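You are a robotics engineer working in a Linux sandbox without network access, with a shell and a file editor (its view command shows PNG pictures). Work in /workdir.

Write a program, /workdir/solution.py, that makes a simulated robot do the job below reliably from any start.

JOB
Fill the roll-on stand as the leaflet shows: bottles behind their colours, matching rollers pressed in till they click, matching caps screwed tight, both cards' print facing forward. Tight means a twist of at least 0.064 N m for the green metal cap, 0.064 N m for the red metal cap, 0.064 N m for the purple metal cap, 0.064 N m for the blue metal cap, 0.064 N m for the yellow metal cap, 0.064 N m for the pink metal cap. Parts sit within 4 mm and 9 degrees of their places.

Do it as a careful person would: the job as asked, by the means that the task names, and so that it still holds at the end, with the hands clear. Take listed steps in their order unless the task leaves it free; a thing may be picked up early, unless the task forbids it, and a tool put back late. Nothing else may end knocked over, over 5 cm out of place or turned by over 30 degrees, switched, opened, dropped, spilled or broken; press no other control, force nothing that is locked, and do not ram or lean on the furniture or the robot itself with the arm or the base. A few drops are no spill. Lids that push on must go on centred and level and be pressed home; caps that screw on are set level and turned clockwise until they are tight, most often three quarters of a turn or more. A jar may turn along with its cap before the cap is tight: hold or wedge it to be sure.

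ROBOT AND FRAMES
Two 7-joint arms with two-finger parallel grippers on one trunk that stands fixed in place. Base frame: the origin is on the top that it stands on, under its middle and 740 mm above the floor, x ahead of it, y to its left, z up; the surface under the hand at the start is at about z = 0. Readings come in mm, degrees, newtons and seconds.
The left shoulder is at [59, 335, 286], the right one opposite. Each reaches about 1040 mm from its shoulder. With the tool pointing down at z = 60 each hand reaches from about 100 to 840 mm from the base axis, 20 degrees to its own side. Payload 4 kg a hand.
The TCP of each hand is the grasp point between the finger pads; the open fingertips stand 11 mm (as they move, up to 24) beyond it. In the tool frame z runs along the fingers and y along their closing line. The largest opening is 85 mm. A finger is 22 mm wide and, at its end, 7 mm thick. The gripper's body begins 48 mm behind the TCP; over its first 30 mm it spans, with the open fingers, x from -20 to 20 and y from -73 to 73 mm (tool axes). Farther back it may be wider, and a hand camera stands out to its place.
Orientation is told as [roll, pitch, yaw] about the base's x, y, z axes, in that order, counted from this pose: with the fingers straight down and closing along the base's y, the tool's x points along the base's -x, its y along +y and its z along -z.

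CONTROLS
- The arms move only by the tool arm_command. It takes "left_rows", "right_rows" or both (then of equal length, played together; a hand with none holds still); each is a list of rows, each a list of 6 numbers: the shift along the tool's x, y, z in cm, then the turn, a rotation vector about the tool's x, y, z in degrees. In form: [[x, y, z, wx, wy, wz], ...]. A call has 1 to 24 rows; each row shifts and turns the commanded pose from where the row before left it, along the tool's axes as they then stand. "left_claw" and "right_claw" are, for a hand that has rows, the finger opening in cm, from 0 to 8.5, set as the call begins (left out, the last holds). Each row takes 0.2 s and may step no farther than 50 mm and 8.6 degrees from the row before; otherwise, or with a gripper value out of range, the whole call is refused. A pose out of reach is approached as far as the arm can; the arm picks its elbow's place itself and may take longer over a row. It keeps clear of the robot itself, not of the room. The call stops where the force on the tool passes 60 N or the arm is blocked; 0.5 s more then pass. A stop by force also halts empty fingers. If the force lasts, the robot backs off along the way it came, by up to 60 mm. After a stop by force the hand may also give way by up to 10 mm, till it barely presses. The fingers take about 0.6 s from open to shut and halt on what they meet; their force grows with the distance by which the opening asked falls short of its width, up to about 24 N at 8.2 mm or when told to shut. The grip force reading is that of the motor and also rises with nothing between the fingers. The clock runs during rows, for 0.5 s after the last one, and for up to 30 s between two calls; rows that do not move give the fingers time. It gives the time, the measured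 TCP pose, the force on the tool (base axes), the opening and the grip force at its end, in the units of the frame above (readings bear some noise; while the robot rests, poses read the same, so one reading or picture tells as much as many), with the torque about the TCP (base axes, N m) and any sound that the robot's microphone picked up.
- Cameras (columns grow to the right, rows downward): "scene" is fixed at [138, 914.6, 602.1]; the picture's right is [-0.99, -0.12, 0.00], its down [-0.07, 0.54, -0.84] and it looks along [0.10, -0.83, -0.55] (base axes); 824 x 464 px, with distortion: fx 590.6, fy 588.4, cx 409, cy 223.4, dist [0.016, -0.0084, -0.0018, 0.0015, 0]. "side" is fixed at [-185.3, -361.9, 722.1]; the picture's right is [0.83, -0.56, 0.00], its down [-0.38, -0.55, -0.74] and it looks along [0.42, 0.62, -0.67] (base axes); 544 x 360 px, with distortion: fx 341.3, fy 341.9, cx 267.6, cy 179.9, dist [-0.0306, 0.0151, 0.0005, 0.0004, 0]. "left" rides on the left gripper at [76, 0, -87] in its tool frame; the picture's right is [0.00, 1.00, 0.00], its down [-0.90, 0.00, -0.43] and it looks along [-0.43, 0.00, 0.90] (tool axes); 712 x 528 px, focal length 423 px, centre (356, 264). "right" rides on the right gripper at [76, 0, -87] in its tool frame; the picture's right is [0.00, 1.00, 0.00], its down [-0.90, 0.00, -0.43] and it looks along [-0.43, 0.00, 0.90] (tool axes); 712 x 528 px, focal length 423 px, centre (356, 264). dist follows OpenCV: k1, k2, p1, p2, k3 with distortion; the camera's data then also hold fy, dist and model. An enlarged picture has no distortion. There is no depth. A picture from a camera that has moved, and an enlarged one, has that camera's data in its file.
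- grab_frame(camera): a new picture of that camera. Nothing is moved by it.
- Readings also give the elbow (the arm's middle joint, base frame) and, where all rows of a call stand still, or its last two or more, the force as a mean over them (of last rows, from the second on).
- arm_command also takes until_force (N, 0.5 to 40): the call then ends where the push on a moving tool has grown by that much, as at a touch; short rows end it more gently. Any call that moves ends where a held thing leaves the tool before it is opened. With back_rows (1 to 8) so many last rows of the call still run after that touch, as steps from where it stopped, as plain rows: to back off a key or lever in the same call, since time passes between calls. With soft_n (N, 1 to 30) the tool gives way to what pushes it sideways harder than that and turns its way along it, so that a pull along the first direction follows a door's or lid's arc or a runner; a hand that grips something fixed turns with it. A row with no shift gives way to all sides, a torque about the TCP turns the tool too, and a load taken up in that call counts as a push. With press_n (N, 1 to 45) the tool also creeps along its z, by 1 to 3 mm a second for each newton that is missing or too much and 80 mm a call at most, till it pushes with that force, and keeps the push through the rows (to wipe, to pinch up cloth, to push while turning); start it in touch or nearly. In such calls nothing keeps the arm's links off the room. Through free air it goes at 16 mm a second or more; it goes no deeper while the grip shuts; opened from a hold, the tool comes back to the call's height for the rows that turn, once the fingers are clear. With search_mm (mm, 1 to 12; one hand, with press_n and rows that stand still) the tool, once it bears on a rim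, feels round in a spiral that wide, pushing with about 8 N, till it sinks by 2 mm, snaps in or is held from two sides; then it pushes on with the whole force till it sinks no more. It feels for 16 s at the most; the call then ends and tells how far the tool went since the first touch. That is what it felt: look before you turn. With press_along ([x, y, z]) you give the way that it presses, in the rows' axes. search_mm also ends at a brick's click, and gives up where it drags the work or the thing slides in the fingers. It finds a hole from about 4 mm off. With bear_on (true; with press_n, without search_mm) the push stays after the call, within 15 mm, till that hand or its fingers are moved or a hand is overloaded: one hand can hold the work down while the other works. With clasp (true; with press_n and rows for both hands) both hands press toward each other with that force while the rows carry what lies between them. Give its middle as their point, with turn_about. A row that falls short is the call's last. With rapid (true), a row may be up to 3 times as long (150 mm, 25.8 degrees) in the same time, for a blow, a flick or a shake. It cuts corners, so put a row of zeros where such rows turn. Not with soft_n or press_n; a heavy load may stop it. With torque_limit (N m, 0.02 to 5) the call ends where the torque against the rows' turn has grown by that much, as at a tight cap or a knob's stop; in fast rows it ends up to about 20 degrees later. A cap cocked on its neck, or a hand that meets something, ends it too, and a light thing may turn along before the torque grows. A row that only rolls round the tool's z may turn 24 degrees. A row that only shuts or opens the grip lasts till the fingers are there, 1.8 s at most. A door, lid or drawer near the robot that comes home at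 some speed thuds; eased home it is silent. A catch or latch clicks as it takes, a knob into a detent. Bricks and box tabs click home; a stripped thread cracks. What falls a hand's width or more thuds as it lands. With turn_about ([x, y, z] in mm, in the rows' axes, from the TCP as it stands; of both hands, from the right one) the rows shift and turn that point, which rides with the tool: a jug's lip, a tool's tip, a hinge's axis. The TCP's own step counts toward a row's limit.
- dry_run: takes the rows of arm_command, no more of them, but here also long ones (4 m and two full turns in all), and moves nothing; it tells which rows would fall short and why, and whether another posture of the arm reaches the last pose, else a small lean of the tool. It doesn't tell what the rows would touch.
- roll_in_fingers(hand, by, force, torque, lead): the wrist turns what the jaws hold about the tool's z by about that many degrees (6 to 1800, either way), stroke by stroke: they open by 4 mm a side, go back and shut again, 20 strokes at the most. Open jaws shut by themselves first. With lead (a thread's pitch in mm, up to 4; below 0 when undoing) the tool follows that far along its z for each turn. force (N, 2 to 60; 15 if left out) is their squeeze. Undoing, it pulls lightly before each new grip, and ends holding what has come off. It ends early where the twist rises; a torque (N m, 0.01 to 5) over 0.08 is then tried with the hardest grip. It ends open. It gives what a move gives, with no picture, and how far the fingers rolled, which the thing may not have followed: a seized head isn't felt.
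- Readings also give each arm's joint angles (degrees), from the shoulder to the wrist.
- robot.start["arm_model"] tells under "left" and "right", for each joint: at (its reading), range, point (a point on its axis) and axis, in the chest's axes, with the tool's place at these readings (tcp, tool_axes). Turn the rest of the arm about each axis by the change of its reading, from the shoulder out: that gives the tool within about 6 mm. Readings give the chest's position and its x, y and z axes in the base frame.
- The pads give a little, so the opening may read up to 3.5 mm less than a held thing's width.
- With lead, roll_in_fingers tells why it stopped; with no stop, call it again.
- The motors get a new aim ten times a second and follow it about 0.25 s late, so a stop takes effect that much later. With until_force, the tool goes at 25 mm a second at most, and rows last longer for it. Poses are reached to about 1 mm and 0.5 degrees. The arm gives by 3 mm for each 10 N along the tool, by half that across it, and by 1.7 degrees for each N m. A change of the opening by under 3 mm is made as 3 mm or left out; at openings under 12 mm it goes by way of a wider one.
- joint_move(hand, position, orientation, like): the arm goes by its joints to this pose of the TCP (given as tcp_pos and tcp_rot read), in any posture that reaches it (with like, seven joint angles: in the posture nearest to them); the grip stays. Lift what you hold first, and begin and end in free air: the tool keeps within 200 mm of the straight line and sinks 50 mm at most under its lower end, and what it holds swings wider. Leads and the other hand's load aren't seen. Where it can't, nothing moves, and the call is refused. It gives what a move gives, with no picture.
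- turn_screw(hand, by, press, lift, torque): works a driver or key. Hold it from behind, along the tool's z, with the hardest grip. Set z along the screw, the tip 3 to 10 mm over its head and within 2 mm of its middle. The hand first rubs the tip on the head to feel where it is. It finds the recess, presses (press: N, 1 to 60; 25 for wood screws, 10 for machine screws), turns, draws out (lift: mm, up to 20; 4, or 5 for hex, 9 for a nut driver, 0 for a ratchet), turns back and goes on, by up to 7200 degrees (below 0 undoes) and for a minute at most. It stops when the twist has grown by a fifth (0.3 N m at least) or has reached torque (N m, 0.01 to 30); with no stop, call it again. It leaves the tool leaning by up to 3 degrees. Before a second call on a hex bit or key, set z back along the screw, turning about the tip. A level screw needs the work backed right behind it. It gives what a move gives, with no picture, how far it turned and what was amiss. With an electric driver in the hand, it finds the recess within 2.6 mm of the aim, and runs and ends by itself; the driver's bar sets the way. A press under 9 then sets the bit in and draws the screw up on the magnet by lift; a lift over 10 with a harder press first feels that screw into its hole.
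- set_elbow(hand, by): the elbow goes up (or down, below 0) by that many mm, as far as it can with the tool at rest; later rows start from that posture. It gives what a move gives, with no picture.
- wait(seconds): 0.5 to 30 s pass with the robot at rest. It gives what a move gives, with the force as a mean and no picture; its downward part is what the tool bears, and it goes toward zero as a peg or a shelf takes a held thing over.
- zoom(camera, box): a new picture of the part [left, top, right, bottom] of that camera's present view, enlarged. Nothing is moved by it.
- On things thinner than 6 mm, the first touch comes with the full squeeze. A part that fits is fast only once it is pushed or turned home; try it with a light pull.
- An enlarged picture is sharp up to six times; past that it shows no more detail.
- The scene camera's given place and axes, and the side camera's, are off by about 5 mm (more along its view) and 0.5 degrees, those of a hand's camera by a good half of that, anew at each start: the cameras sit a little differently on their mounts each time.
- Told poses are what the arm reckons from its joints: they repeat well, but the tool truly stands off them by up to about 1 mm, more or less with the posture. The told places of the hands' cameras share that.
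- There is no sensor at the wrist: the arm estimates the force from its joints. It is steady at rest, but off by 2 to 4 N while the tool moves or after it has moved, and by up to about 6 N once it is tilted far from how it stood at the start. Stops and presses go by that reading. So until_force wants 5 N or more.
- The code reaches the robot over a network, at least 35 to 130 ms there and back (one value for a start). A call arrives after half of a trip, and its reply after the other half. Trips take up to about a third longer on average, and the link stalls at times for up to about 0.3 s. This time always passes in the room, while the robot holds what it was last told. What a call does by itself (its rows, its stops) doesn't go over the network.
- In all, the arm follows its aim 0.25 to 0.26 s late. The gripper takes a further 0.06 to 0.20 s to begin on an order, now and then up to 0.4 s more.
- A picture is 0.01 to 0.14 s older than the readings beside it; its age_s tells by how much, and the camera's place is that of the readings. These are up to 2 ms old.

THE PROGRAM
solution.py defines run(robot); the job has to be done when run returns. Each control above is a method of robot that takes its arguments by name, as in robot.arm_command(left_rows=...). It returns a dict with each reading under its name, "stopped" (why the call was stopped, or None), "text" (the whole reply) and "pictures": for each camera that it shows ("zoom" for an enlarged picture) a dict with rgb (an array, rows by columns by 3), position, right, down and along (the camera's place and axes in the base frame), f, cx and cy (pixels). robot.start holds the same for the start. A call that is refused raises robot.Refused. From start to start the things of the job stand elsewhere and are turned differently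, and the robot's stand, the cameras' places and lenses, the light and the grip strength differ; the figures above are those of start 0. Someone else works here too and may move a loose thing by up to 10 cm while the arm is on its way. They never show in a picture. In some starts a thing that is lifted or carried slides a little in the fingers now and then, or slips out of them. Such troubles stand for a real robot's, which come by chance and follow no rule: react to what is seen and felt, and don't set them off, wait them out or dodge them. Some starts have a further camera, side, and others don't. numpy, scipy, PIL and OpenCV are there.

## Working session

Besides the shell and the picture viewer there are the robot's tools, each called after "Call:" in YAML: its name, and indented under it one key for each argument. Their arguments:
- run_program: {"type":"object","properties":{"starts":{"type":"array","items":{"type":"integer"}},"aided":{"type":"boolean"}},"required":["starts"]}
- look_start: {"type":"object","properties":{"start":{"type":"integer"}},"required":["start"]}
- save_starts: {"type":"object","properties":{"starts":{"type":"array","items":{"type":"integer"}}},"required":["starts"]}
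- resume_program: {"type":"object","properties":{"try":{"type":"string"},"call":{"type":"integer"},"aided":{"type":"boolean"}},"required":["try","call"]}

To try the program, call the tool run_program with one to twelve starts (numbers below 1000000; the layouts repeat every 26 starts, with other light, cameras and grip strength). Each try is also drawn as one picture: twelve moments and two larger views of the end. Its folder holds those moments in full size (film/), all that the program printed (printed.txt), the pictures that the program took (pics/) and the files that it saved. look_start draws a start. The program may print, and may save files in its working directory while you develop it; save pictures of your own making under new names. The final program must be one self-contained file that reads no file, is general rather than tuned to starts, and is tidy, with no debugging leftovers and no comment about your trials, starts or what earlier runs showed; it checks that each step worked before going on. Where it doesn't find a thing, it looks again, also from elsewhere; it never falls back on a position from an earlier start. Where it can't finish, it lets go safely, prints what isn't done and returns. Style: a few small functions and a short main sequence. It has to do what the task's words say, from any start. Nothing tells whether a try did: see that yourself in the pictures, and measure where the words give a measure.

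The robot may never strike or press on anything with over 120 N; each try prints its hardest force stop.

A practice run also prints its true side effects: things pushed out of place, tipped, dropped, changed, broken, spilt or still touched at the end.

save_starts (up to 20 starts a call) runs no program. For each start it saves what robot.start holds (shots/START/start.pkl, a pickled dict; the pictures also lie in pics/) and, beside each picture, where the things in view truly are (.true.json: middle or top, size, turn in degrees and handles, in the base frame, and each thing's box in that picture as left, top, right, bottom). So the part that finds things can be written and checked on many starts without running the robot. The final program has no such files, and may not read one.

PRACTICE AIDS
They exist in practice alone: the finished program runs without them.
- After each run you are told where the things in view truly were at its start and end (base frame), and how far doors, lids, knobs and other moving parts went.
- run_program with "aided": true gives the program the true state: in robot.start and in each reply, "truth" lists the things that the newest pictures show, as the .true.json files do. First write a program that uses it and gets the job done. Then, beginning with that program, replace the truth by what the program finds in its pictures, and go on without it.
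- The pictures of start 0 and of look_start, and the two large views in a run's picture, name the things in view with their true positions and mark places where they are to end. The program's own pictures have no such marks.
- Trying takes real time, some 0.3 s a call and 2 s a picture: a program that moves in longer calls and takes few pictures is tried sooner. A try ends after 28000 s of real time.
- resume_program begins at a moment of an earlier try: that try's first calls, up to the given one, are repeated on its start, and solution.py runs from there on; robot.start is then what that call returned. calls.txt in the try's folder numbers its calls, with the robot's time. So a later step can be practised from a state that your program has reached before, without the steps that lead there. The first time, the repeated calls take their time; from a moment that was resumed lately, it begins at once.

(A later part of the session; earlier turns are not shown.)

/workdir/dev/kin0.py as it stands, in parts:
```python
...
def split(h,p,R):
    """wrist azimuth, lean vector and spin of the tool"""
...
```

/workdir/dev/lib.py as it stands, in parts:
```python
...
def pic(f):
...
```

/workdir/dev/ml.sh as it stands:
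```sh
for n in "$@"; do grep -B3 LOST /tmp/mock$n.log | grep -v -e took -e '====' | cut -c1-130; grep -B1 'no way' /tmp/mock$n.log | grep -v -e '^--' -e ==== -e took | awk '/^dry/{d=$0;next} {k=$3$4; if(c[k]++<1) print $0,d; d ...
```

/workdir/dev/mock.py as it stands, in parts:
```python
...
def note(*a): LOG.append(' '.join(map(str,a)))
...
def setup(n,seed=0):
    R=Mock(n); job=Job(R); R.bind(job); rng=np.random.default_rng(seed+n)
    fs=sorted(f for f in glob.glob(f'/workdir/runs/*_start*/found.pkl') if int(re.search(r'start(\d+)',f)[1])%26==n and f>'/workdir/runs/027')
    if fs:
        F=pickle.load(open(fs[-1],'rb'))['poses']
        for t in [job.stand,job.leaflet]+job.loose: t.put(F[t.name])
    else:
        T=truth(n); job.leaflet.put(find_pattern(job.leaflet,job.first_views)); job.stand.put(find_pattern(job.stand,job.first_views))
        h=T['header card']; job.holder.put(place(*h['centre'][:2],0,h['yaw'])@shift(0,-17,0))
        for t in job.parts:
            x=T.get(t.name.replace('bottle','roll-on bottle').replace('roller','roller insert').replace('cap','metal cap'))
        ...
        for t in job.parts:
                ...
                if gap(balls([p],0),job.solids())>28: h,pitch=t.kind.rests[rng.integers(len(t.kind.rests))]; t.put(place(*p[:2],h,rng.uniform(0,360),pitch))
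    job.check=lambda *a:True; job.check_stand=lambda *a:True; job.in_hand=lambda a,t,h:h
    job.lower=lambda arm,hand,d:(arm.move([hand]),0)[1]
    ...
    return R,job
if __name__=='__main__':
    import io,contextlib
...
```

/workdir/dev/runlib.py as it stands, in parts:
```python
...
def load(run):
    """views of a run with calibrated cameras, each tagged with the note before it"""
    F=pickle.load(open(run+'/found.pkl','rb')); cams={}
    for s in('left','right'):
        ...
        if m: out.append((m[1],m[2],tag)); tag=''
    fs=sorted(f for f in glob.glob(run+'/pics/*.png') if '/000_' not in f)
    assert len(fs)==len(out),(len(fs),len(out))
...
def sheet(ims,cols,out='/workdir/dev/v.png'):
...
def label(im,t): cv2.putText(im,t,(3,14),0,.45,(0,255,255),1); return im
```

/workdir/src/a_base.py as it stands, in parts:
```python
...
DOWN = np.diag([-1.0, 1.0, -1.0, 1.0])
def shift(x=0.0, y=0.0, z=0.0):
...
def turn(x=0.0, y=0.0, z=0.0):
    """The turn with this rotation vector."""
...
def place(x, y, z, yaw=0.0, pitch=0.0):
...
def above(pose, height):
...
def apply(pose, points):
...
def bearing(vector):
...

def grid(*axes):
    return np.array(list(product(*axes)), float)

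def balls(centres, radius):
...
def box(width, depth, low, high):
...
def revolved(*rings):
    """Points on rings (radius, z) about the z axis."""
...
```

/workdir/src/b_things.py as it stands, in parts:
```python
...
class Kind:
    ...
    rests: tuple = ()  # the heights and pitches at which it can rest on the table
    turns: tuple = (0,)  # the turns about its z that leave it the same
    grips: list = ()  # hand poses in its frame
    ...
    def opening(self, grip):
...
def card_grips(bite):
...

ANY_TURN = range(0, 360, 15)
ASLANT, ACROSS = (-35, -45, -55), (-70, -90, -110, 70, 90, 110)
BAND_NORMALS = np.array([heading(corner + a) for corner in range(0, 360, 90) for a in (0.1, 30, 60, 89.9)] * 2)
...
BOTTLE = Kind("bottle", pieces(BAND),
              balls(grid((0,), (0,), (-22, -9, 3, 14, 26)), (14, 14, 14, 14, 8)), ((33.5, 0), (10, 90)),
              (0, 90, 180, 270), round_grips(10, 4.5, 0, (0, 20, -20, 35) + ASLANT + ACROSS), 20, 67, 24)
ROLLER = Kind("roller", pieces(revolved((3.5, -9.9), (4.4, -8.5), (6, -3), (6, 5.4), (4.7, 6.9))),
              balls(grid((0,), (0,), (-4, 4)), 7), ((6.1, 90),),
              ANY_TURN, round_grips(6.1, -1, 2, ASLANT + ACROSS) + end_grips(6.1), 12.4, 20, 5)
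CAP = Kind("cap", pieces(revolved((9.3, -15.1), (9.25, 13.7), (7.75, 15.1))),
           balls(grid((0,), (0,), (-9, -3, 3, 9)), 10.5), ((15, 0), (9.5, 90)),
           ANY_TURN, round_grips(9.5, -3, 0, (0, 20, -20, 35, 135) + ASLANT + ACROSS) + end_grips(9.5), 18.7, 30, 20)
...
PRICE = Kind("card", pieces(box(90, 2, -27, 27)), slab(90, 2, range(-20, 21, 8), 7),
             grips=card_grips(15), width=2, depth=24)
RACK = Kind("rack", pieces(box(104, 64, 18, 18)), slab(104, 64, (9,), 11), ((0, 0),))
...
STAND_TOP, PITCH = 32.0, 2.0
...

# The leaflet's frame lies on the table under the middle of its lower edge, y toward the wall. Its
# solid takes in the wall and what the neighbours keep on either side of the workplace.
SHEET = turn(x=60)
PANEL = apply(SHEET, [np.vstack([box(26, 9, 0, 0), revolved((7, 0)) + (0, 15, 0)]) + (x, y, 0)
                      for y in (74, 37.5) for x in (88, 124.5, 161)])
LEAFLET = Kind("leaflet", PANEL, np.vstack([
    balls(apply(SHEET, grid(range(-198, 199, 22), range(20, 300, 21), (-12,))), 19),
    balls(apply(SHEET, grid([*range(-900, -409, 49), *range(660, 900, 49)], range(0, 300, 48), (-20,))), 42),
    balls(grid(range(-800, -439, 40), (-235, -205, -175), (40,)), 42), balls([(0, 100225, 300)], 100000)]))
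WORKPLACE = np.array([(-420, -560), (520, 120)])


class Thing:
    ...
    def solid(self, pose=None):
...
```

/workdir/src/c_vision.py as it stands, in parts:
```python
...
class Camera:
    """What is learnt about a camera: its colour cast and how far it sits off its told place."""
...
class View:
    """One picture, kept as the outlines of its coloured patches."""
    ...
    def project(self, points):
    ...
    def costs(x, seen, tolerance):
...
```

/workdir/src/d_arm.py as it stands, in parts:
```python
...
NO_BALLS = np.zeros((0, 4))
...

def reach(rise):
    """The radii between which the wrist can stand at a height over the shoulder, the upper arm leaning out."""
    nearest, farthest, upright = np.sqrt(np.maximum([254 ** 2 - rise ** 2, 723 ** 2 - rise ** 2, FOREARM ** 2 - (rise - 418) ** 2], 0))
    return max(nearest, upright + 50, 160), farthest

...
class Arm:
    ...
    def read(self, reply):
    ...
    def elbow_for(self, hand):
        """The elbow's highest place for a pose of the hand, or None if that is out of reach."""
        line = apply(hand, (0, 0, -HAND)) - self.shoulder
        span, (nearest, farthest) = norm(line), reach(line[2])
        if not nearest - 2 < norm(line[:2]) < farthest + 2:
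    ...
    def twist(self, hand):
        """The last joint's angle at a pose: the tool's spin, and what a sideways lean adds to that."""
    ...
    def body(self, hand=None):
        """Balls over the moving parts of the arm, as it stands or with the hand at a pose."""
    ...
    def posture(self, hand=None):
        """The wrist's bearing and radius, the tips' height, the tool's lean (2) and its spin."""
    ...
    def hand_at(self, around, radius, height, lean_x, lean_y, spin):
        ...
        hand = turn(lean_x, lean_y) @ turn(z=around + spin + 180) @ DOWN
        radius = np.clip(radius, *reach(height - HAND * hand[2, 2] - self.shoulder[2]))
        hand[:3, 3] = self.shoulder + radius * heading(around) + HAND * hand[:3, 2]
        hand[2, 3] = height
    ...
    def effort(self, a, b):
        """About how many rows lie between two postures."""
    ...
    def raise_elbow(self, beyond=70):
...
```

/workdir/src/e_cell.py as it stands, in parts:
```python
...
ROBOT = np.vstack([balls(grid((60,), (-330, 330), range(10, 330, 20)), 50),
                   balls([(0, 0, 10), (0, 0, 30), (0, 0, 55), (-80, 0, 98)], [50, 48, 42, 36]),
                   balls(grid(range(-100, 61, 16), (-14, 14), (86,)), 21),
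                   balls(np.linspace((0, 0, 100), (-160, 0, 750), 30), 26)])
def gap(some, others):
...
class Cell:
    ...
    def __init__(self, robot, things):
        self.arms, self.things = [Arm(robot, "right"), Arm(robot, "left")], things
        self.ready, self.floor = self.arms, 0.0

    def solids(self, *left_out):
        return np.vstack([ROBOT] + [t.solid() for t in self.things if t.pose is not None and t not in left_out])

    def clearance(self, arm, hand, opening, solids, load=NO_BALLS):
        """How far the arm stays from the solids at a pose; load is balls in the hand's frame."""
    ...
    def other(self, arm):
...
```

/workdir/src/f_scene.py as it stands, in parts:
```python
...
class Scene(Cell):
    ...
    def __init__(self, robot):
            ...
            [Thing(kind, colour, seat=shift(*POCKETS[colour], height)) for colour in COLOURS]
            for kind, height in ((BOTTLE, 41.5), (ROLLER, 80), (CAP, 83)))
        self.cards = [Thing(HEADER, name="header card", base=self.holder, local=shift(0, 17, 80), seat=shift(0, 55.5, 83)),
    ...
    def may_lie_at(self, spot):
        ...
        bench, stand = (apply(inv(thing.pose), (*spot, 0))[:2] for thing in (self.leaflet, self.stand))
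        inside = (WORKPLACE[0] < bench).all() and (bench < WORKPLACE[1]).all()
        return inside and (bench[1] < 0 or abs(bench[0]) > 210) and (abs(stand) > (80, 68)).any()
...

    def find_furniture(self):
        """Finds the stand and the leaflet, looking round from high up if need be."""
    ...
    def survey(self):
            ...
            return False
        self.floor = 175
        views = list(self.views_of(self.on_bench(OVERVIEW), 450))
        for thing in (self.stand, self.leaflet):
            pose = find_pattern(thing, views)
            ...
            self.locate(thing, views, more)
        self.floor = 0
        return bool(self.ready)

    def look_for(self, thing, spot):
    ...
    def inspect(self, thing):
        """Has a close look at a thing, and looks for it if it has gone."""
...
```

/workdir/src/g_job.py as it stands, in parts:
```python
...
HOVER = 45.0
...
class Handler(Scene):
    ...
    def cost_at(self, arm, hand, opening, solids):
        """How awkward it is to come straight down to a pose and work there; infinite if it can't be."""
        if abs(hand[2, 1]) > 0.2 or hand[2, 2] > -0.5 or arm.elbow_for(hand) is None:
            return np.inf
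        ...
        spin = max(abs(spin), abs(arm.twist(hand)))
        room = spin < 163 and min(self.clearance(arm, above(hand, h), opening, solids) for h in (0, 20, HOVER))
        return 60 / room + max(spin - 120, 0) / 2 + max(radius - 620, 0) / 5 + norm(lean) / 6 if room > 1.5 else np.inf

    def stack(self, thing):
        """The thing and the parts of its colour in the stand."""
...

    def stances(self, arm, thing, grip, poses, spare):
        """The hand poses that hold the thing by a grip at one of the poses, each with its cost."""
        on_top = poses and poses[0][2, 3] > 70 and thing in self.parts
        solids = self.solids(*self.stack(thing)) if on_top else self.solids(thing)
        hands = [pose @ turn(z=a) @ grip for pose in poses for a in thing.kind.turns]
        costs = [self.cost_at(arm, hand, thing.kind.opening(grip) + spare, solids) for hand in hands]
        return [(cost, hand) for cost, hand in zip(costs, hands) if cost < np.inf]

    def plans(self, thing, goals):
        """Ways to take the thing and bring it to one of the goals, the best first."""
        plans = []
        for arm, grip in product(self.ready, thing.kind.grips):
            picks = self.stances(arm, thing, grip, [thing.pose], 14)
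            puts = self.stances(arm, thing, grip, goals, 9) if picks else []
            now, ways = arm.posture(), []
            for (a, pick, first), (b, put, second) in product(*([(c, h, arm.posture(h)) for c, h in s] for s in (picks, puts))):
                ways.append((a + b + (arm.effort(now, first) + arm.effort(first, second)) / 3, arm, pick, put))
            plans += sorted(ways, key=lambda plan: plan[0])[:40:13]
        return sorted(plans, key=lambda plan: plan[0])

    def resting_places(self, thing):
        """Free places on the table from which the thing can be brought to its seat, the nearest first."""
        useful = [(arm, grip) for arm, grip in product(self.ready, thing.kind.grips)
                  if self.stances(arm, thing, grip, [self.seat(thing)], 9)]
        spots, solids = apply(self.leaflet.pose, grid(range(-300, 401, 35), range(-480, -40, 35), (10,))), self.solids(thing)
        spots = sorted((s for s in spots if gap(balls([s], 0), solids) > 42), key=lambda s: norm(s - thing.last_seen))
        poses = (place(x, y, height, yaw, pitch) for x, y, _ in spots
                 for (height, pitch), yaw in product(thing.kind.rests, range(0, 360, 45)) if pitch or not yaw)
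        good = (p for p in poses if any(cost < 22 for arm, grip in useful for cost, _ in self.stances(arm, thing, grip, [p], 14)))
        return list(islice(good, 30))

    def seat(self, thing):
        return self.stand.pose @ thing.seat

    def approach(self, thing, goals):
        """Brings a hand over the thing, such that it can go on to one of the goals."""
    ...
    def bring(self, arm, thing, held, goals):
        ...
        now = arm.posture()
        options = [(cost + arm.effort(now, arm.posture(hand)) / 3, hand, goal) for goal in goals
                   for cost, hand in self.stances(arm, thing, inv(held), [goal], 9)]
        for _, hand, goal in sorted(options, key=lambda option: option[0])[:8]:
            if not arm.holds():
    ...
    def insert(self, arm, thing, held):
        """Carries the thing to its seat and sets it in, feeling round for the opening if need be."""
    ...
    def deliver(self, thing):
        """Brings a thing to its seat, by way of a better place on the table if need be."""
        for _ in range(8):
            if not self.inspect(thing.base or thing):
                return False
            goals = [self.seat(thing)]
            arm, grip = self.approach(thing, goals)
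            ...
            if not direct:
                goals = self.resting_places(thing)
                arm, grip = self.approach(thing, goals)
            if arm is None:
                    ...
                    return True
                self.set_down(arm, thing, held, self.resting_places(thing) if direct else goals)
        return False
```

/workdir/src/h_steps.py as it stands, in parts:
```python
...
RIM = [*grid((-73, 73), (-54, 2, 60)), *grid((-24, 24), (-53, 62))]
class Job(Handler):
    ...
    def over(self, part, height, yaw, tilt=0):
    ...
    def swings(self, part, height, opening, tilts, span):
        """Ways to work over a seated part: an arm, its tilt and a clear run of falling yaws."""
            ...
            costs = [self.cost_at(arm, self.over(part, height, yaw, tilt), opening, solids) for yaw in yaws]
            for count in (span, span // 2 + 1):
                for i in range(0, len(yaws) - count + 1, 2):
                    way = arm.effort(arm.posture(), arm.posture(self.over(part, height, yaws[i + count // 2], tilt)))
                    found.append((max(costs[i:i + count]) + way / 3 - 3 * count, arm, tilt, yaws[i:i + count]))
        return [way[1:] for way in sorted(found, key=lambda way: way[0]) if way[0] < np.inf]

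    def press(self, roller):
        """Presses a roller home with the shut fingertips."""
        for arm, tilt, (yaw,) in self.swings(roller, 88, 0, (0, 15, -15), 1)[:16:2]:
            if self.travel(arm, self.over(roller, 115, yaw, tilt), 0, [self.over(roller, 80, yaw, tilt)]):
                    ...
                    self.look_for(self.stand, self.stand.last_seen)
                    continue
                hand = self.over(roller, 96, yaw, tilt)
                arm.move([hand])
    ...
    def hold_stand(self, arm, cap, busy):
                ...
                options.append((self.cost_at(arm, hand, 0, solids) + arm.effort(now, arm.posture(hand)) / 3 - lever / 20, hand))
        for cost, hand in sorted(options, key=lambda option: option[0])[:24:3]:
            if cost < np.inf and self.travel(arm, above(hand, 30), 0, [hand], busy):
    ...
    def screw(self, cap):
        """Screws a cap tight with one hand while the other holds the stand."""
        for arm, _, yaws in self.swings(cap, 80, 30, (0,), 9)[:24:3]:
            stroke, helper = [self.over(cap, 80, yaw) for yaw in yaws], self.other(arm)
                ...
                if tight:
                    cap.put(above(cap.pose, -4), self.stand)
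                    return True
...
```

```bash
cd /workdir; python3 - <<'E'
def sub(f,a,b):
    s=open(f).read(); assert a in s,(f,a); open(f,'w').write(s.replace(a,b,1))
B='src/b_things.py'
sub(B,'balls(grid((0,), (0,), (-9, -3, 3, 9)), 10.5)','balls(grid((0,), (0,), (-7, 0, 6)), 11.3)')
sub(B,'card_grips(15)','card_grips(20)')
sub(B,'''    turns: tuple = (0,)  # the turns about its z that leave it the same''','''    turns: int = 1  # in how many turns about its z it counts as the same''')
sub(B,'ANY_TURN = range(0, 360, 15)\n','')
sub(B,'(0, 90, 180, 270), round','4, round')
sub(B,'ANY_TURN, round','24, round'); sub(B,'ANY_TURN, round','24, round')
G='src/g_job.py'
s=open(G).read()
a=s.index('    def stances'); b=s.index('    def seat(')
s=s[:a]+'''    def stances(self, arm, thing, grip, poses, spare):
        """The ways to hold the thing by a grip at one of the poses: cost, hand pose and that pose."""
        on_top = len(poses) == 1 and poses[0][2, 3] > 70 and thing in self.parts
        solids = self.solids(*self.stack(thing)) if on_top else self.solids(thing)
        grips = np.array([turn(z=360 * i / thing.kind.turns) @ grip for i in range(thing.kind.turns)])
        found = [(self.cost_at(arm, hand, thing.kind.opening(grip) + spare, solids), hand, pose)
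                 for pose in poses for hand in pose @ grips if abs(hand[2, 1]) < 0.2 and hand[2, 2] < -0.5]
        return [stance for stance in found if stance[0] < np.inf]

    def plans(self, thing, goals):
        """Ways to take the thing and bring it to one of the goals, the best first."""
        plans = []
        for arm, grip in product(self.ready, thing.kind.grips):
            picks = self.stances(arm, thing, grip, [thing.pose], 14)
            puts = self.stances(arm, thing, grip, goals, 9) if picks else []
            now, ways = arm.posture(), []
            for (a, pick, first), (b, put, second) in product(*([(c, h, arm.posture(h)) for c, h, _ in s] for s in (picks, puts))):
                ways.append((a + b + (arm.effort(now, first) + arm.effort(first, second)) / 3, arm, pick, put))
            plans += sorted(ways, key=cost_of)[:40:13]
        return sorted(plans, key=cost_of)

    def resting_places(self, thing, tried):
        """Free places on the table from which the thing is easily brought to its seat."""
        spots, solids = apply(self.leaflet.pose, grid(range(-300, 401, 35), range(-480, -40, 35), (10,))), self.solids(thing)
        spots = [s for s in spots if gap(balls([s], 0), solids) > 42 and all(norm((s - t)[:2]) > 50 for t in tried)]
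        poses = [place(x, y, height, yaw, pitch) for x, y, _ in sorted(spots, key=lambda s: norm(s - thing.last_seen))[:60:2]
                 for (height, pitch), yaw in product(thing.kind.rests, range(0, 360, 45)) if pitch or not yaw]
        places = []
        for arm, grip in product(self.ready, thing.kind.grips):
            puts = self.stances(arm, thing, grip, [self.seat(thing)], 9)
            picks = self.stances(arm, thing, grip, poses, 14) if puts else []
            places += [(cost + min(map(cost_of, puts)), pose) for cost, _, pose in picks]
        return list({id(pose): pose for _, pose in sorted(places, key=cost_of)}.values())[:30]

'''+s[b:]
s=s.replace('''        options = [(cost + arm.effort(now, arm.posture(hand)) / 3, hand, goal) for goal in goals
                   for cost, hand in self.stances(arm, thing, inv(held), [goal], 9)]
        for _, hand, goal in sorted(options, key=lambda option: option[0])[:8]:''','''        options = [(cost + arm.effort(now, arm.posture(hand)) / 3, hand, goal)
                   for cost, hand, goal in self.stances(arm, thing, inv(held), goals, 9)]
        for _, hand, goal in sorted(options, key=cost_of)[:8]:''')
s=s.replace("if abs(hand[2, 1]) > 0.2 or hand[2, 2] > -0.5 or arm.elbow_for(hand) is None:","if arm.elbow_for(hand) is None:")
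s=s.replace('''        for _ in range(8):
            if not self.inspect(thing.base or thing):
                return False
''','''        tried = []
        for _ in range(8):
            if not self.inspect(thing.base or thing):
                return False
''')
s=s.replace("goals = self.resting_places(thing)\n","tried.append(thing.pose[:3, 3])\n                goals = self.resting_places(thing, tried[1:])\n")
s=s.replace("self.resting_places(thing) if direct","self.resting_places(thing, []) if direct")
open(G,'w').write(s)
sub('src/a_base.py','def grid(','''def cost_of(option):
    return option[0]


def grid(''')
import re
for f in('src/e_cell.py','src/h_steps.py'):
    s=open(f).read(); s=s.replace('key=lambda option: option[0]','key=cost_of').replace('key=lambda way: way[0]','key=cost_of'); open(f,'w').write(s)
sub('src/h_steps.py','''        for cost, hand in sorted(options''','''        note('holds', arm.side, sum(c < np.inf for c, _ in options))
        for cost, hand in sorted(options''')
sub('src/h_steps.py','''                continue
            arm.raise_elbow(25)''','''                note('no swing', arm.side, yaws[0])
                continue
            arm.raise_elbow(25)''')
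sub(B,'(BOTTLE, 41.5)','(BOTTLE, 41.5)') if 0 else 0
sub('src/h_steps.py','cap.put(above(cap.pose, -4), self.stand)','cap.put(above(cap.pose, -2 * PITCH), self.stand)')
E
cd dev; (OMP_NUM_THREADS=1 python3 mock.py 0 2 2>&1 | tail -3) & (OMP_NUM_THREADS=1 python3 mock.py 6 9 2>&1 | tail -3); wait; bash ml.sh 0 6 2 9;  grep -A5 'screw blue' /tmp/mock0.log | cut -c1-100
```

```text
6 bad ['deliver blue cap', 'screw purple cap'] t 752 worst -11 plans 25 noway 0 dry 0 limit 0 raises 31 cpu 141
9 bad ['deliver blue bottle', 'deliver purple cap', 'screw pink cap', 'deliver price card'] t 581 worst 46 plans 18 noway 0 dry 0 limit 0 raises 20 cpu 68
0 bad ['screw blue cap'] t 787 worst 42 plans 22 noway 2 dry 0 limit 0 raises 28 cpu 81
2 bad ['deliver red bottle', 'deliver blue cap', 'deliver yellow cap', 'deliver pink cap', 'screw purple cap'] t 474 worst 26 plans 18 noway 0 dry 0 limit 0 raises 22 cpu 147
no way price card left 32 False [ 12.5 329.7 52.2 0. -0. -107.8] [-39.5 233.9 55.6 0. -0. -45.3] 
CLOSE right -11 422 [-14.  38. -66. 130. -65.  12. -49.]
CLOSE right -11 422 [-14.  38. -66. 130. -65.  12. -49.]
===== screw blue cap
holds left 0
holds left 0
holds left 0
holds left 0
holds left 0
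```

```bash
cd /workdir/dev; cat > why.py <<'E'
from mock import *
from collections import Counter
def why(job,arm,hand,op,left,extra=None):
    if arm.elbow_for(hand) is None: return (-999,'reach')
    if max(abs(arm.posture(hand)[5]),abs(arm.twist(hand)))>163: return (-999,'spin')
    best=[]
    for t in job.things+[None]+['x']*(extra is not None):
        if t in left or (isinstance(t,Thing) and t.pose is None): continue
        best.append((round(min(job.clearance(arm,above(hand,h),op,ROBOT if t is None else extra if t=='x' else t.solid()) for h in(0,20,45))),'robot' if t is None else 'busy' if t=='x' else t.name))
    b=min(best); return b if b[0]>-999 else (-999,'floor/reach')
def tell(job,t,pose=None):
    print(t.name,t.pose[:3,3].round(),'bench',apply(inv(job.leaflet.pose),t.pose[:3,3]).round(),'axis',t.pose[:3,2])
    for arm in job.arms:
        r=[]
        for gi,g in enumerate(t.kind.grips):
            for i in range(t.kind.turns):
                h=(t.pose if pose is None else pose)@turn(z=360*i/t.kind.turns)@g
                if abs(h[2,1])<.2 and h[2,2]<-.5: r.append((*why(job,arm,h,t.kind.opening(g)+14,[t]),gi))
        print('  ',arm.side,sorted(r)[::-1][:4],dict(Counter(x[1] for x in r if x[0]==-999)))
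if __name__=='__main__':
    for a in sys.argv[1:]:
        n,name=a.split(':'); lib.refit=refit; R,job=setup(int(n)); t=[t for t in job.things if t.name==name.replace('_',' ')][0]
        for x in job.parts+job.cards:
            if x is t: break
            x.put(job.seat(x),job.stand)
        print(n,end=' '); tell(job,t); print('   stand',job.stand.pose[:2,3],round(bearing(job.stand.pose[:3,0])))
E
python3 why.py 6:blue_cap 9:blue_bottle 9:purple_cap 2:red_bottle 2:blue_cap 2:yellow_cap 2:pink_cap 9:price_card
```

```text
6 blue cap [ 76. -55.  10.] bench [ 194. -218.   10.] axis [-0.1  1.   0. ]
   right [(-4, 'wood rack', 17), (-8, 'robot', 17), (-10, 'robot', 16), (-10, 'robot', 15)] {'floor/reach': 7, 'reach': 13, 'spin': 14}
   left [(19, 'robot', 10), (1, 'robot', 9), (-2, 'robot', 14), (-4, 'wood rack', 17)] {'reach': 6, 'spin': 5, 'floor/reach': 10}
   stand [266.   97.9] -47
9 blue bottle [ 177. -100.   34.] bench [-428. -269.   34.] axis [0. 0. 1.]
   right [(-17, 'leaflet', 0), (-17, 'leaflet', 0), (-20, 'leaflet', 2), (-20, 'leaflet', 1)] {'reach': 12, 'spin': 3}
   left [(-15, 'leaflet', 4), (-15, 'leaflet', 3), (-17, 'leaflet', 2), (-17, 'leaflet', 1)] {'spin': 3, 'reach': 7, 'floor/reach': 1}
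   stand [ 307.9 -323. ] -89
9 purple cap [ 442. -683.   10.] bench [180. -69.  10.] axis [ 0.6 -0.8  0. ]
   right [(25, 'leaflet', 17), (24, 'yellow cap', 16), (23, 'yellow cap', 17), (23, 'yellow cap', 16)] {'reach': 6, 'spin': 3, 'floor/reach': 11}
   left [(-999, 'reach', 17), (-999, 'reach', 17), (-999, 'reach', 17), (-999, 'reach', 17)] {'reach': 43}
   stand [ 307.9 -323. ] -89
2 red bottle [467. 392.  34.] bench [-398. -199.   34.] axis [0. 0. 1.]
   right [(-16, 'leaflet', 6), (-17, 'leaflet', 5), (-18, 'leaflet', 4), (-18, 'leaflet', 3)] {'reach': 20}
   left [(-20, 'leaflet', 0), (-22, 'leaflet', 5), (-22, 'leaflet', 4), (-22, 'leaflet', 3)] {'spin': 3, 'reach': 7}
   stand [235.4 221.8] 143
2 blue cap [223. -99.  10.] bench [130. -51.  10.] axis [-0.8  0.6  0. ]
   right [(9, 'pink cap', 11), (9, 'pink cap', 8), (7, 'leaflet', 13), (5, 'leaflet', 16)] {'floor/reach': 5, 'spin': 10, 'reach': 18}
   left [(12, 'pink cap', 12), (9, 'leaflet', 16), (9, 'leaflet', 15), (7, 'leaflet', 13)] {'reach': 6, 'floor/reach': 9, 'spin': 1}
   stand [235.4 221.8] 143
2 yellow cap [ -19. -115.   10.] bench [ 305. -220.   10.] axis [-0.3 -0.9  0. ]
   right [(-1, 'robot', 17), (-6, 'robot', 16), (-11, 'robot', 17), (-18, 'robot', 17)] {'reach': 26, 'spin': 8, 'floor/reach': 4}
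   left [(19, 'robot', 16), (19, 'robot', 15), (11, 'robot', 16), (11, 'robot', 15)] {'reach': 5, 'spin': 4, 'floor/reach': 11}
   stand [235.4 221.8] 143
2 pink cap [174. -93.  10.] bench [158. -91.  10.] axis [-0.8  0.6  0. ]
   right [(43, 'robot', 17), (43, 'leaflet', 16), (41, 'leaflet', 17), (36, 'leaflet', 17)] {'floor/reach': 5, 'spin': 11, 'reach': 20}
   left [(43, 'robot', 17), (43, 'robot', 14), (43, 'leaflet', 16), (43, 'leaflet', 15)] {'reach': 10, 'floor/reach': 8, 'spin': 2}
   stand [235.4 221.8] 143
9 price card [ 492. -140.   32.] bench [-354.   40.   32.] axis [0. 0. 1.]
   right [(8, 'leaflet', 9), (8, 'leaflet', 3), (5, 'leaflet', 7), (5, 'leaflet', 1)] {}
   left [(5, 'leaflet', 7), (5, 'leaflet', 1), (-5, 'leaflet', 5), (-21, 'leaflet', 0)] {'reach': 2}
   stand [ 307.9 -323. ] -89
```

```bash
cd /workdir/dev; cat > t8.py <<'E'
from runlib import *
ims=[]
for n in (2,9,7,4):
    run=f'/workdir/runs/026_start{n}'; F=pickle.load(open(run+'/found.pkl','rb')); L=F['poses']['leaflet']
    best=None
    for f in sorted(glob.glob(run+'/pics/*.png')):
        if '_scene' in f or '_side' in f: continue
        p=pic(f)
        if p['f']>500: continue
        v=View(Camera('x',p),p); P=apply(L,[(-470,-200,0),(-450,50,0)]); u=v.project(P)
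        sc=-abs(u-(356,150)).max()
        if ((P-v.pose[:3,3])@v.pose[:3,2]).min()>100 and(best is None or sc>best[0]): best=(sc,v,p['rgb'],f)
    _,v,rgb,f=best; im=rgb[:,:,::-1].copy()
    for x in range(-700,-299,100):
        for y in range(-400,201,100):
            u=v.project(apply(L,(x,y,0))).astype(int); cv2.circle(im,u,2,(0,0,255),-1); cv2.putText(im,f'{x},{y}',u+3,0,.33,(255,0,0),1)
    ims.append(label(im[:380],f[-24:]))
sheet(ims,2)
E
python3 t8.py
```

```text
(no output)
```

View /workdir/dev/v.png

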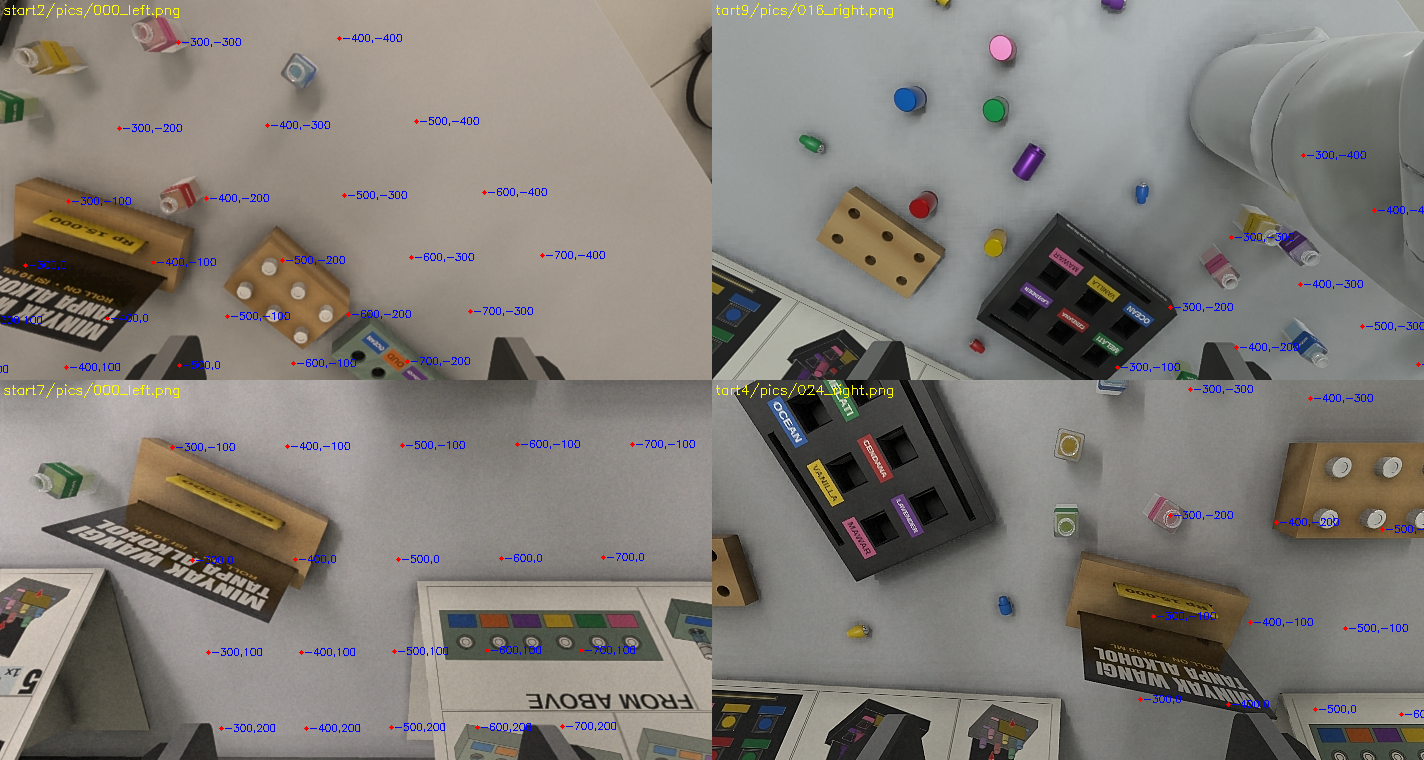

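```bash
cd /workdir; python3 - <<'E'
def sub(f,a,b):
    s=open(f).read(); assert a in s,(f,a); open(f,'w').write(s.replace(a,b,1))
B='src/b_things.py'
s=open(B).read()
a=s.index("# The leaflet's frame"); b=s.index('WORKPLACE')
s=s[:a]+'''# The leaflet's frame lies on the table under the middle of its lower edge, y toward the wall. Its
# solid takes in the wall. BESIDE is where the neighbours on either side may keep their things.
SHEET = turn(x=60)
PANEL = apply(SHEET, [np.vstack([box(26, 9, 0, 0), revolved((7, 0)) + (0, 15, 0)]) + (x, y, 0)
                      for y in (74, 37.5) for x in (88, 124.5, 161)])
LEAFLET = Kind("leaflet", PANEL, np.vstack([
    balls(apply(SHEET, grid(range(-198, 199, 22), range(20, 300, 21), (-12,))), 19), balls([(0, 100225, 300)], 100000)]))
BESIDE = np.vstack([balls(apply(SHEET, grid(range(-600, -389, 30), range(10, 300, 30), (-12,))), 24),
                    balls(apply(SHEET, grid([*range(-900, -620, 55), *range(660, 900, 55)], range(0, 300, 55), (-20,))), 45),
                    balls(grid(range(-595, -414, 30), range(-275, -120, 30), (22,)), 24),
                    balls(grid(range(-800, -599, 50), (-235, -185, -135), (45,)), 45)])
'''+s[b:]
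s=s.replace('(-420, -560), (520, 120)','(-470, -560), (520, 120)')
open(B,'w').write(s)
sub('src/e_cell.py','self.ready, self.floor = self.arms, 0.0','self.ready, self.floor, self.fixed = self.arms, 0.0, ROBOT')
sub('src/e_cell.py','np.vstack([ROBOT] + [t.solid()','np.vstack([self.fixed] + [t.solid()')
F='src/f_scene.py'
sub(F,'''    def find_furniture(self):''','''    def mind_neighbours(self):
        """Keeps out of the neighbours' room, except close round the things found in the workplace."""
        beside = balls(apply(self.leaflet.pose, BESIDE[:, :3]), BESIDE[:, 3])
        ours = np.vstack([NO_BALLS] + [thing.solid() for thing in self.loose if thing.pose is not None]) * (1, 1, 0, 1)
        self.fixed = np.vstack([ROBOT] + [ball for ball in beside if gap(ours, ball[None] * (1, 1, 0, 1)) > 25])

    def find_furniture(self):''')
sub(F,'''        self.floor = 175
''','''        self.floor = 175
        self.mind_neighbours()
''')
sub(F,'''        self.floor = 0
        return bool(self.ready)''','''        self.floor = 0
        self.mind_neighbours()
        return bool(self.ready)''')
G='src/g_job.py'
s=open(G).read()
a=s.index('    def resting_places'); b=s.index('    def seat(')
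s=s[:a]+'''    def resting_places(self, thing, tried):
        """Free places on the table from which the thing is easily brought to its seat, some for each arm."""
        spots, solids = apply(self.leaflet.pose, grid(range(-300, 401, 40), range(-480, -40, 40), (10,))), self.solids(thing)
        spots = [s for s in spots if gap(balls([s], 0), solids) > 42 and all(norm((s - t)[:2]) > 50 for t in tried)]
        spots.sort(key=lambda spot: norm(spot - thing.last_seen) + norm(spot - self.stand.last_seen))
        places = []
        for arm, (height, pitch) in product(self.ready, thing.kind.rests):
            poses = [place(x, y, height, yaw, pitch) for x, y, _ in spots[:60:2 if pitch else 6] for yaw in range(0, 360, 45 if pitch else 360)]
            options = []
            for grip in thing.kind.grips:
                puts = self.stances(arm, thing, grip, [self.seat(thing)], 9)
                picks = self.stances(arm, thing, grip, poses, 14) if puts else []
                options += [(cost + min(map(cost_of, puts)), pose) for cost, _, pose in picks]
            places += list({id(pose): pose for _, pose in sorted(options, key=cost_of)}.values())[:14 if pitch else 4]
        return places

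'''+s[b:]
s=s.replace('''        room = spin < 163 and min(self.clearance(arm, above(hand, h), opening, solids) for h in (0, 20, HOVER))
''','''        room = self.clearance(arm, hand, opening, solids) if spin < 163 else 0
        room = room > 1.5 and min(room, *(self.clearance(arm, above(hand, h), opening, solids) for h in (20, HOVER)))
''')
open(G,'w').write(s)
sub('dev/mock.py','    job.check=lambda','    job.mind_neighbours(); job.check=lambda')
sub('dev/why.py',"ROBOT if t is None","job.fixed if t is None")
E
cd dev; cat > /tmp/d.py <<'E'
import sys; sys.path.insert(0,'/workdir/dev')
from why import *
for n,ci in((0,3),(6,2),(9,5),(2,2)):
  lib.refit=refit; R,job=setup(n)
  for x in job.parts: x.put(job.seat(x),job.stand)
  cap=job.caps[ci]; sw=job.swings(cap,80,30,(0,),9); print(n,cap.pose[:2,3].round(),[(a.side[0],len(y),round(a.posture(job.over(cap,80,y[0]))[5])) for a,_,y in sw[:24]])
  for side in('left','right'):
    for arm,_,yaws in [s for s in sw if s[0].side==side][:1]:
      busy=np.vstack([arm.body(job.over(cap,80,y)) for y in yaws[::2]]); h=job.other(arm); r=[]
      for spot, yaw, tilt in product(RIM, range(0, 360, 30), (35, 52, -35, -52)):
        hand = job.stand.pose @ place(*spot, STAND_TOP, yaw, tilt) @ shift(-11 * np.sign(tilt)) @ DOWN
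        if norm(spot - cap.seat[:2, 3])>55: r.append(why(job,h,hand,0,[job.stand],busy))
      print('   screws',side,sorted(r)[::-1][:5],dict(Counter(x[1] for x in r if x[0]==-999)))
E
python3 /tmp/d.py
```

```text
0 [274. 232.] [('r', 9, 105), ('r', 9, 75), ('r', 9, 45), ('r', 9, 15), ('r', 9, 135), ('r', 5, 75), ('r', 5, 105), ('r', 9, -15), ('r', 5, 45), ('r', 5, 15), ('r', 5, -15), ('r', 5, -45), ('r', 5, 135), ('r', 5, -75)]
   screws right [(-9, 'busy'), (-11, 'busy'), (-17, 'busy'), (-19, 'header card'), (-20, 'header card')] {'spin': 90, 'reach': 98, 'floor/reach': 1}
6 [318.  81.] [('l', 9, 15), ('r', 9, 105), ('l', 9, 45), ('r', 9, 75), ('l', 9, 75), ('r', 9, 45), ('l', 9, 105), ('r', 9, 15), ('l', 9, -15), ('r', 9, 135), ('l', 9, 135), ('r', 9, -15), ('r', 5, 105), ('l', 5, -15), ('l', 5, -45), ('r', 5, 75), ('l', 5, 15), ('r', 5, 45), ('l', 5, 45), ('r', 5, 15), ('l', 5, 75), ('r', 5, -15), ('l', 5, -75), ('l', 5, 105)]
   screws left [(7, 'blue bottle'), (7, 'blue bottle'), (2, 'robot'), (0, 'blue cap'), (0, 'blue cap')] {'spin': 25, 'reach': 114, 'floor/reach': 6}
   screws right [(15, 'green bottle'), (13, 'busy'), (10, 'green bottle'), (8, 'blue bottle'), (7, 'robot')] {'spin': 92, 'reach': 106}
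9 [ 287. -371.] []
2 [181. 230.] [('r', 9, 45), ('r', 9, 15), ('r', 9, 105), ('r', 9, 75), ('r', 9, 135), ('r', 9, -15), ('r', 5, 45), ('r', 5, 15), ('r', 5, -15), ('r', 5, -45), ('r', 5, 105), ('r', 5, 75), ('r', 5, 135), ('r', 5, -75)]
   screws right [(13, 'pink bottle'), (13, 'pink bottle'), (12, 'busy'), (11, 'pink bottle'), (11, 'blue bottle')] {'reach': 124, 'spin': 100}
```

```bash
cd /workdir; python3 - <<'E'
def sub(f,a,b):
    s=open(f).read(); assert a in s,(f,a); open(f,'w').write(s.replace(a,b,1))
D='src/d_arm.py'
sub(D,'def reach(rise):','def reach(rise, margin):')
sub(D,'upright + 50, 160)','upright + margin, 160)')
sub(D,'reach(line[2])','reach(line[2], 10)')
sub(D,'- self.shoulder[2]))\n','- self.shoulder[2], 45))\n')
H='src/h_steps.py'
sub(H,'''            for count in (span, span // 2 + 1):
                for i in range(0, len(yaws) - count + 1, 2):
                    way = arm.effort(arm.posture(), arm.posture(self.over(part, height, yaws[i + count // 2], tilt)))
                    found.append((max(costs[i:i + count]) + way / 3 - 3 * count, arm, tilt, yaws[i:i + count]))
''','''            ways = []
            for count in {span, span // 2 + 1}:
                for i in range(len(yaws) - count + 1):
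                    way = arm.effort(arm.posture(), arm.posture(self.over(part, height, yaws[i + count // 2], tilt)))
                    ways.append((max(costs[i:i + count]) + way / 3 - 3 * count, arm, tilt, yaws[i:i + count]))
            found += sorted(ways, key=cost_of)[:15:5]
''')
sub(H,'(0, 15, -15), 1)[:16:2]','(0, 15, -15), 1)[:10]')
sub(H,'(0,), 9)[:24:3]','(0,), 9)')
E
cd dev; export OMP_NUM_THREADS=1; (python3 mock.py 0 2 4 8 10 > /tmp/m1.txt 2>&1 &  python3 mock.py 6 9 1 3 5 > /tmp/m2.txt 2>&1; wait); cat /tmp/m[12].txt
```

```text
0 bad [] t 808 worst 28 plans 22 noway 2 dry 0 limit 0 raises 23 cpu 70
2 bad ['screw yellow cap', 'screw pink cap'] t 825 worst 24 plans 27 noway 0 dry 0 limit 0 raises 39 cpu 111
4 bad [] t 973 worst 5 plans 29 noway 2 dry 0 limit 0 raises 28 cpu 123
8 bad ['deliver pink roller', 'screw green cap'] t 741 worst 20 plans 22 noway 6 dry 6 limit 0 raises 29 cpu 91
10 bad ['screw yellow cap'] t 843 worst 51 plans 26 noway 0 dry 0 limit 0 raises 30 cpu 72
6 bad ['deliver blue cap', 'screw yellow cap'] t 771 worst 10 plans 25 noway 1 dry 0 limit 0 raises 29 cpu 99
9 bad [] t 841 worst 46 plans 25 noway 0 dry 0 limit 0 raises 30 cpu 66
1 bad ['deliver green roller', 'deliver blue roller', 'deliver purple cap', 'screw yellow cap'] t 548 worst 24 plans 20 noway 22 dry 3 limit 0 raises 19 cpu 66
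3 bad ['screw blue cap'] t 799 worst 16 plans 24 noway 0 dry 0 limit 0 raises 27 cpu 77
5 bad ['deliver red roller', 'deliver green cap', 'screw purple cap', 'screw blue cap', 'screw yellow cap', 'screw pink cap'] t 551 worst -120 plans 24 noway 31 dry 0 limit 0 raises 25 cpu 93
```

```bash
cd /workdir/dev; for p in 2:yellow 2:pink 10:yellow 6:yellow 1:yellow 3:blue 8:green 5:purple; do n=${p%:*}; echo -n "$p  "; awk "/screw ${p#*:} cap\$/{f=1;next} /=====/{f=0} f" /tmp/mock$n.log | cut -c1-40| tr '\n' '|' | cut -c1-200; echo; done; bash ml.sh 8 1 5 6
```

```text
2:yellow  holds left 1|holds left 1|holds left 1|

2:pink  holds left 0|holds left 0|holds left 0|

10:yellow  holds right 4|holds right 4|holds right 4|

6:yellow  holds right 1|holds left 10|holds right 1|holds left 8|holds right 0|holds left 9|

1:yellow  holds left 5|holds left 4|holds left 7|

3:blue  holds left 0|holds left 0|holds left 0|

8:green  holds left 0|holds left 0|holds left 0|

5:purple  holds right 1|holds right 1|no swing right -71.24926014110116|no swing right -41.24926014110116|holds right 1|no swing right -176.24926014110116|

no way green roller left 55 True [-84.1 500.9 7.5 24.7 -24.7 129.1] [-63.9 401.8 77. 54.9 -3. -29.3] dry [ 47. 40. -49. 116. 51. 78. -175.]
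no way yellow roller left 62 True [-84. 419. 7.5 24.7 -24.7 129. ] [ 2.9 434.4 77. -19. 51.6 17.4] dry [ 59. 49. -37. 111. 53. 72. -176.]
no way purple cap right 54 False [ 57.2 392.7 11.5 0.8 35. -58.5] [ 51. 466. 79.5 28.6 20.2 -105.8] 
no way red roller right 42 True [ 94.5 454.1 7.5 21.1 -28. -57.5] [ 93.7 509. 77. -15. -52.9 70.5] 
no way green cap right 11 True [ 87.9 488.3 3.5 0. -0. -106.9] [ 57. 334.8 3.5 -0. -0. -57. ] 
no way pink cap right 17 True [ 96.1 451. 3.5 0. -0. 1.6] [ 72.4 327.8 3.5 -0. -0. -72.4] 
CLOSE right 8 314 [ 63.   9.  60. 118.  -9.  58. -32.]
CLOSE right 8 314 [ 63.   9.  60. 118.  -9.  58. -32.]
CLOSE right -21 202 [ 58.   9.  63. 118.  -9.  58. -31.]
no way blue cap left 25 False [-86.9 499.1 5. 19.9 2. 2.6] [-139.7 251. 5. 0. -20. -40.3] 
```

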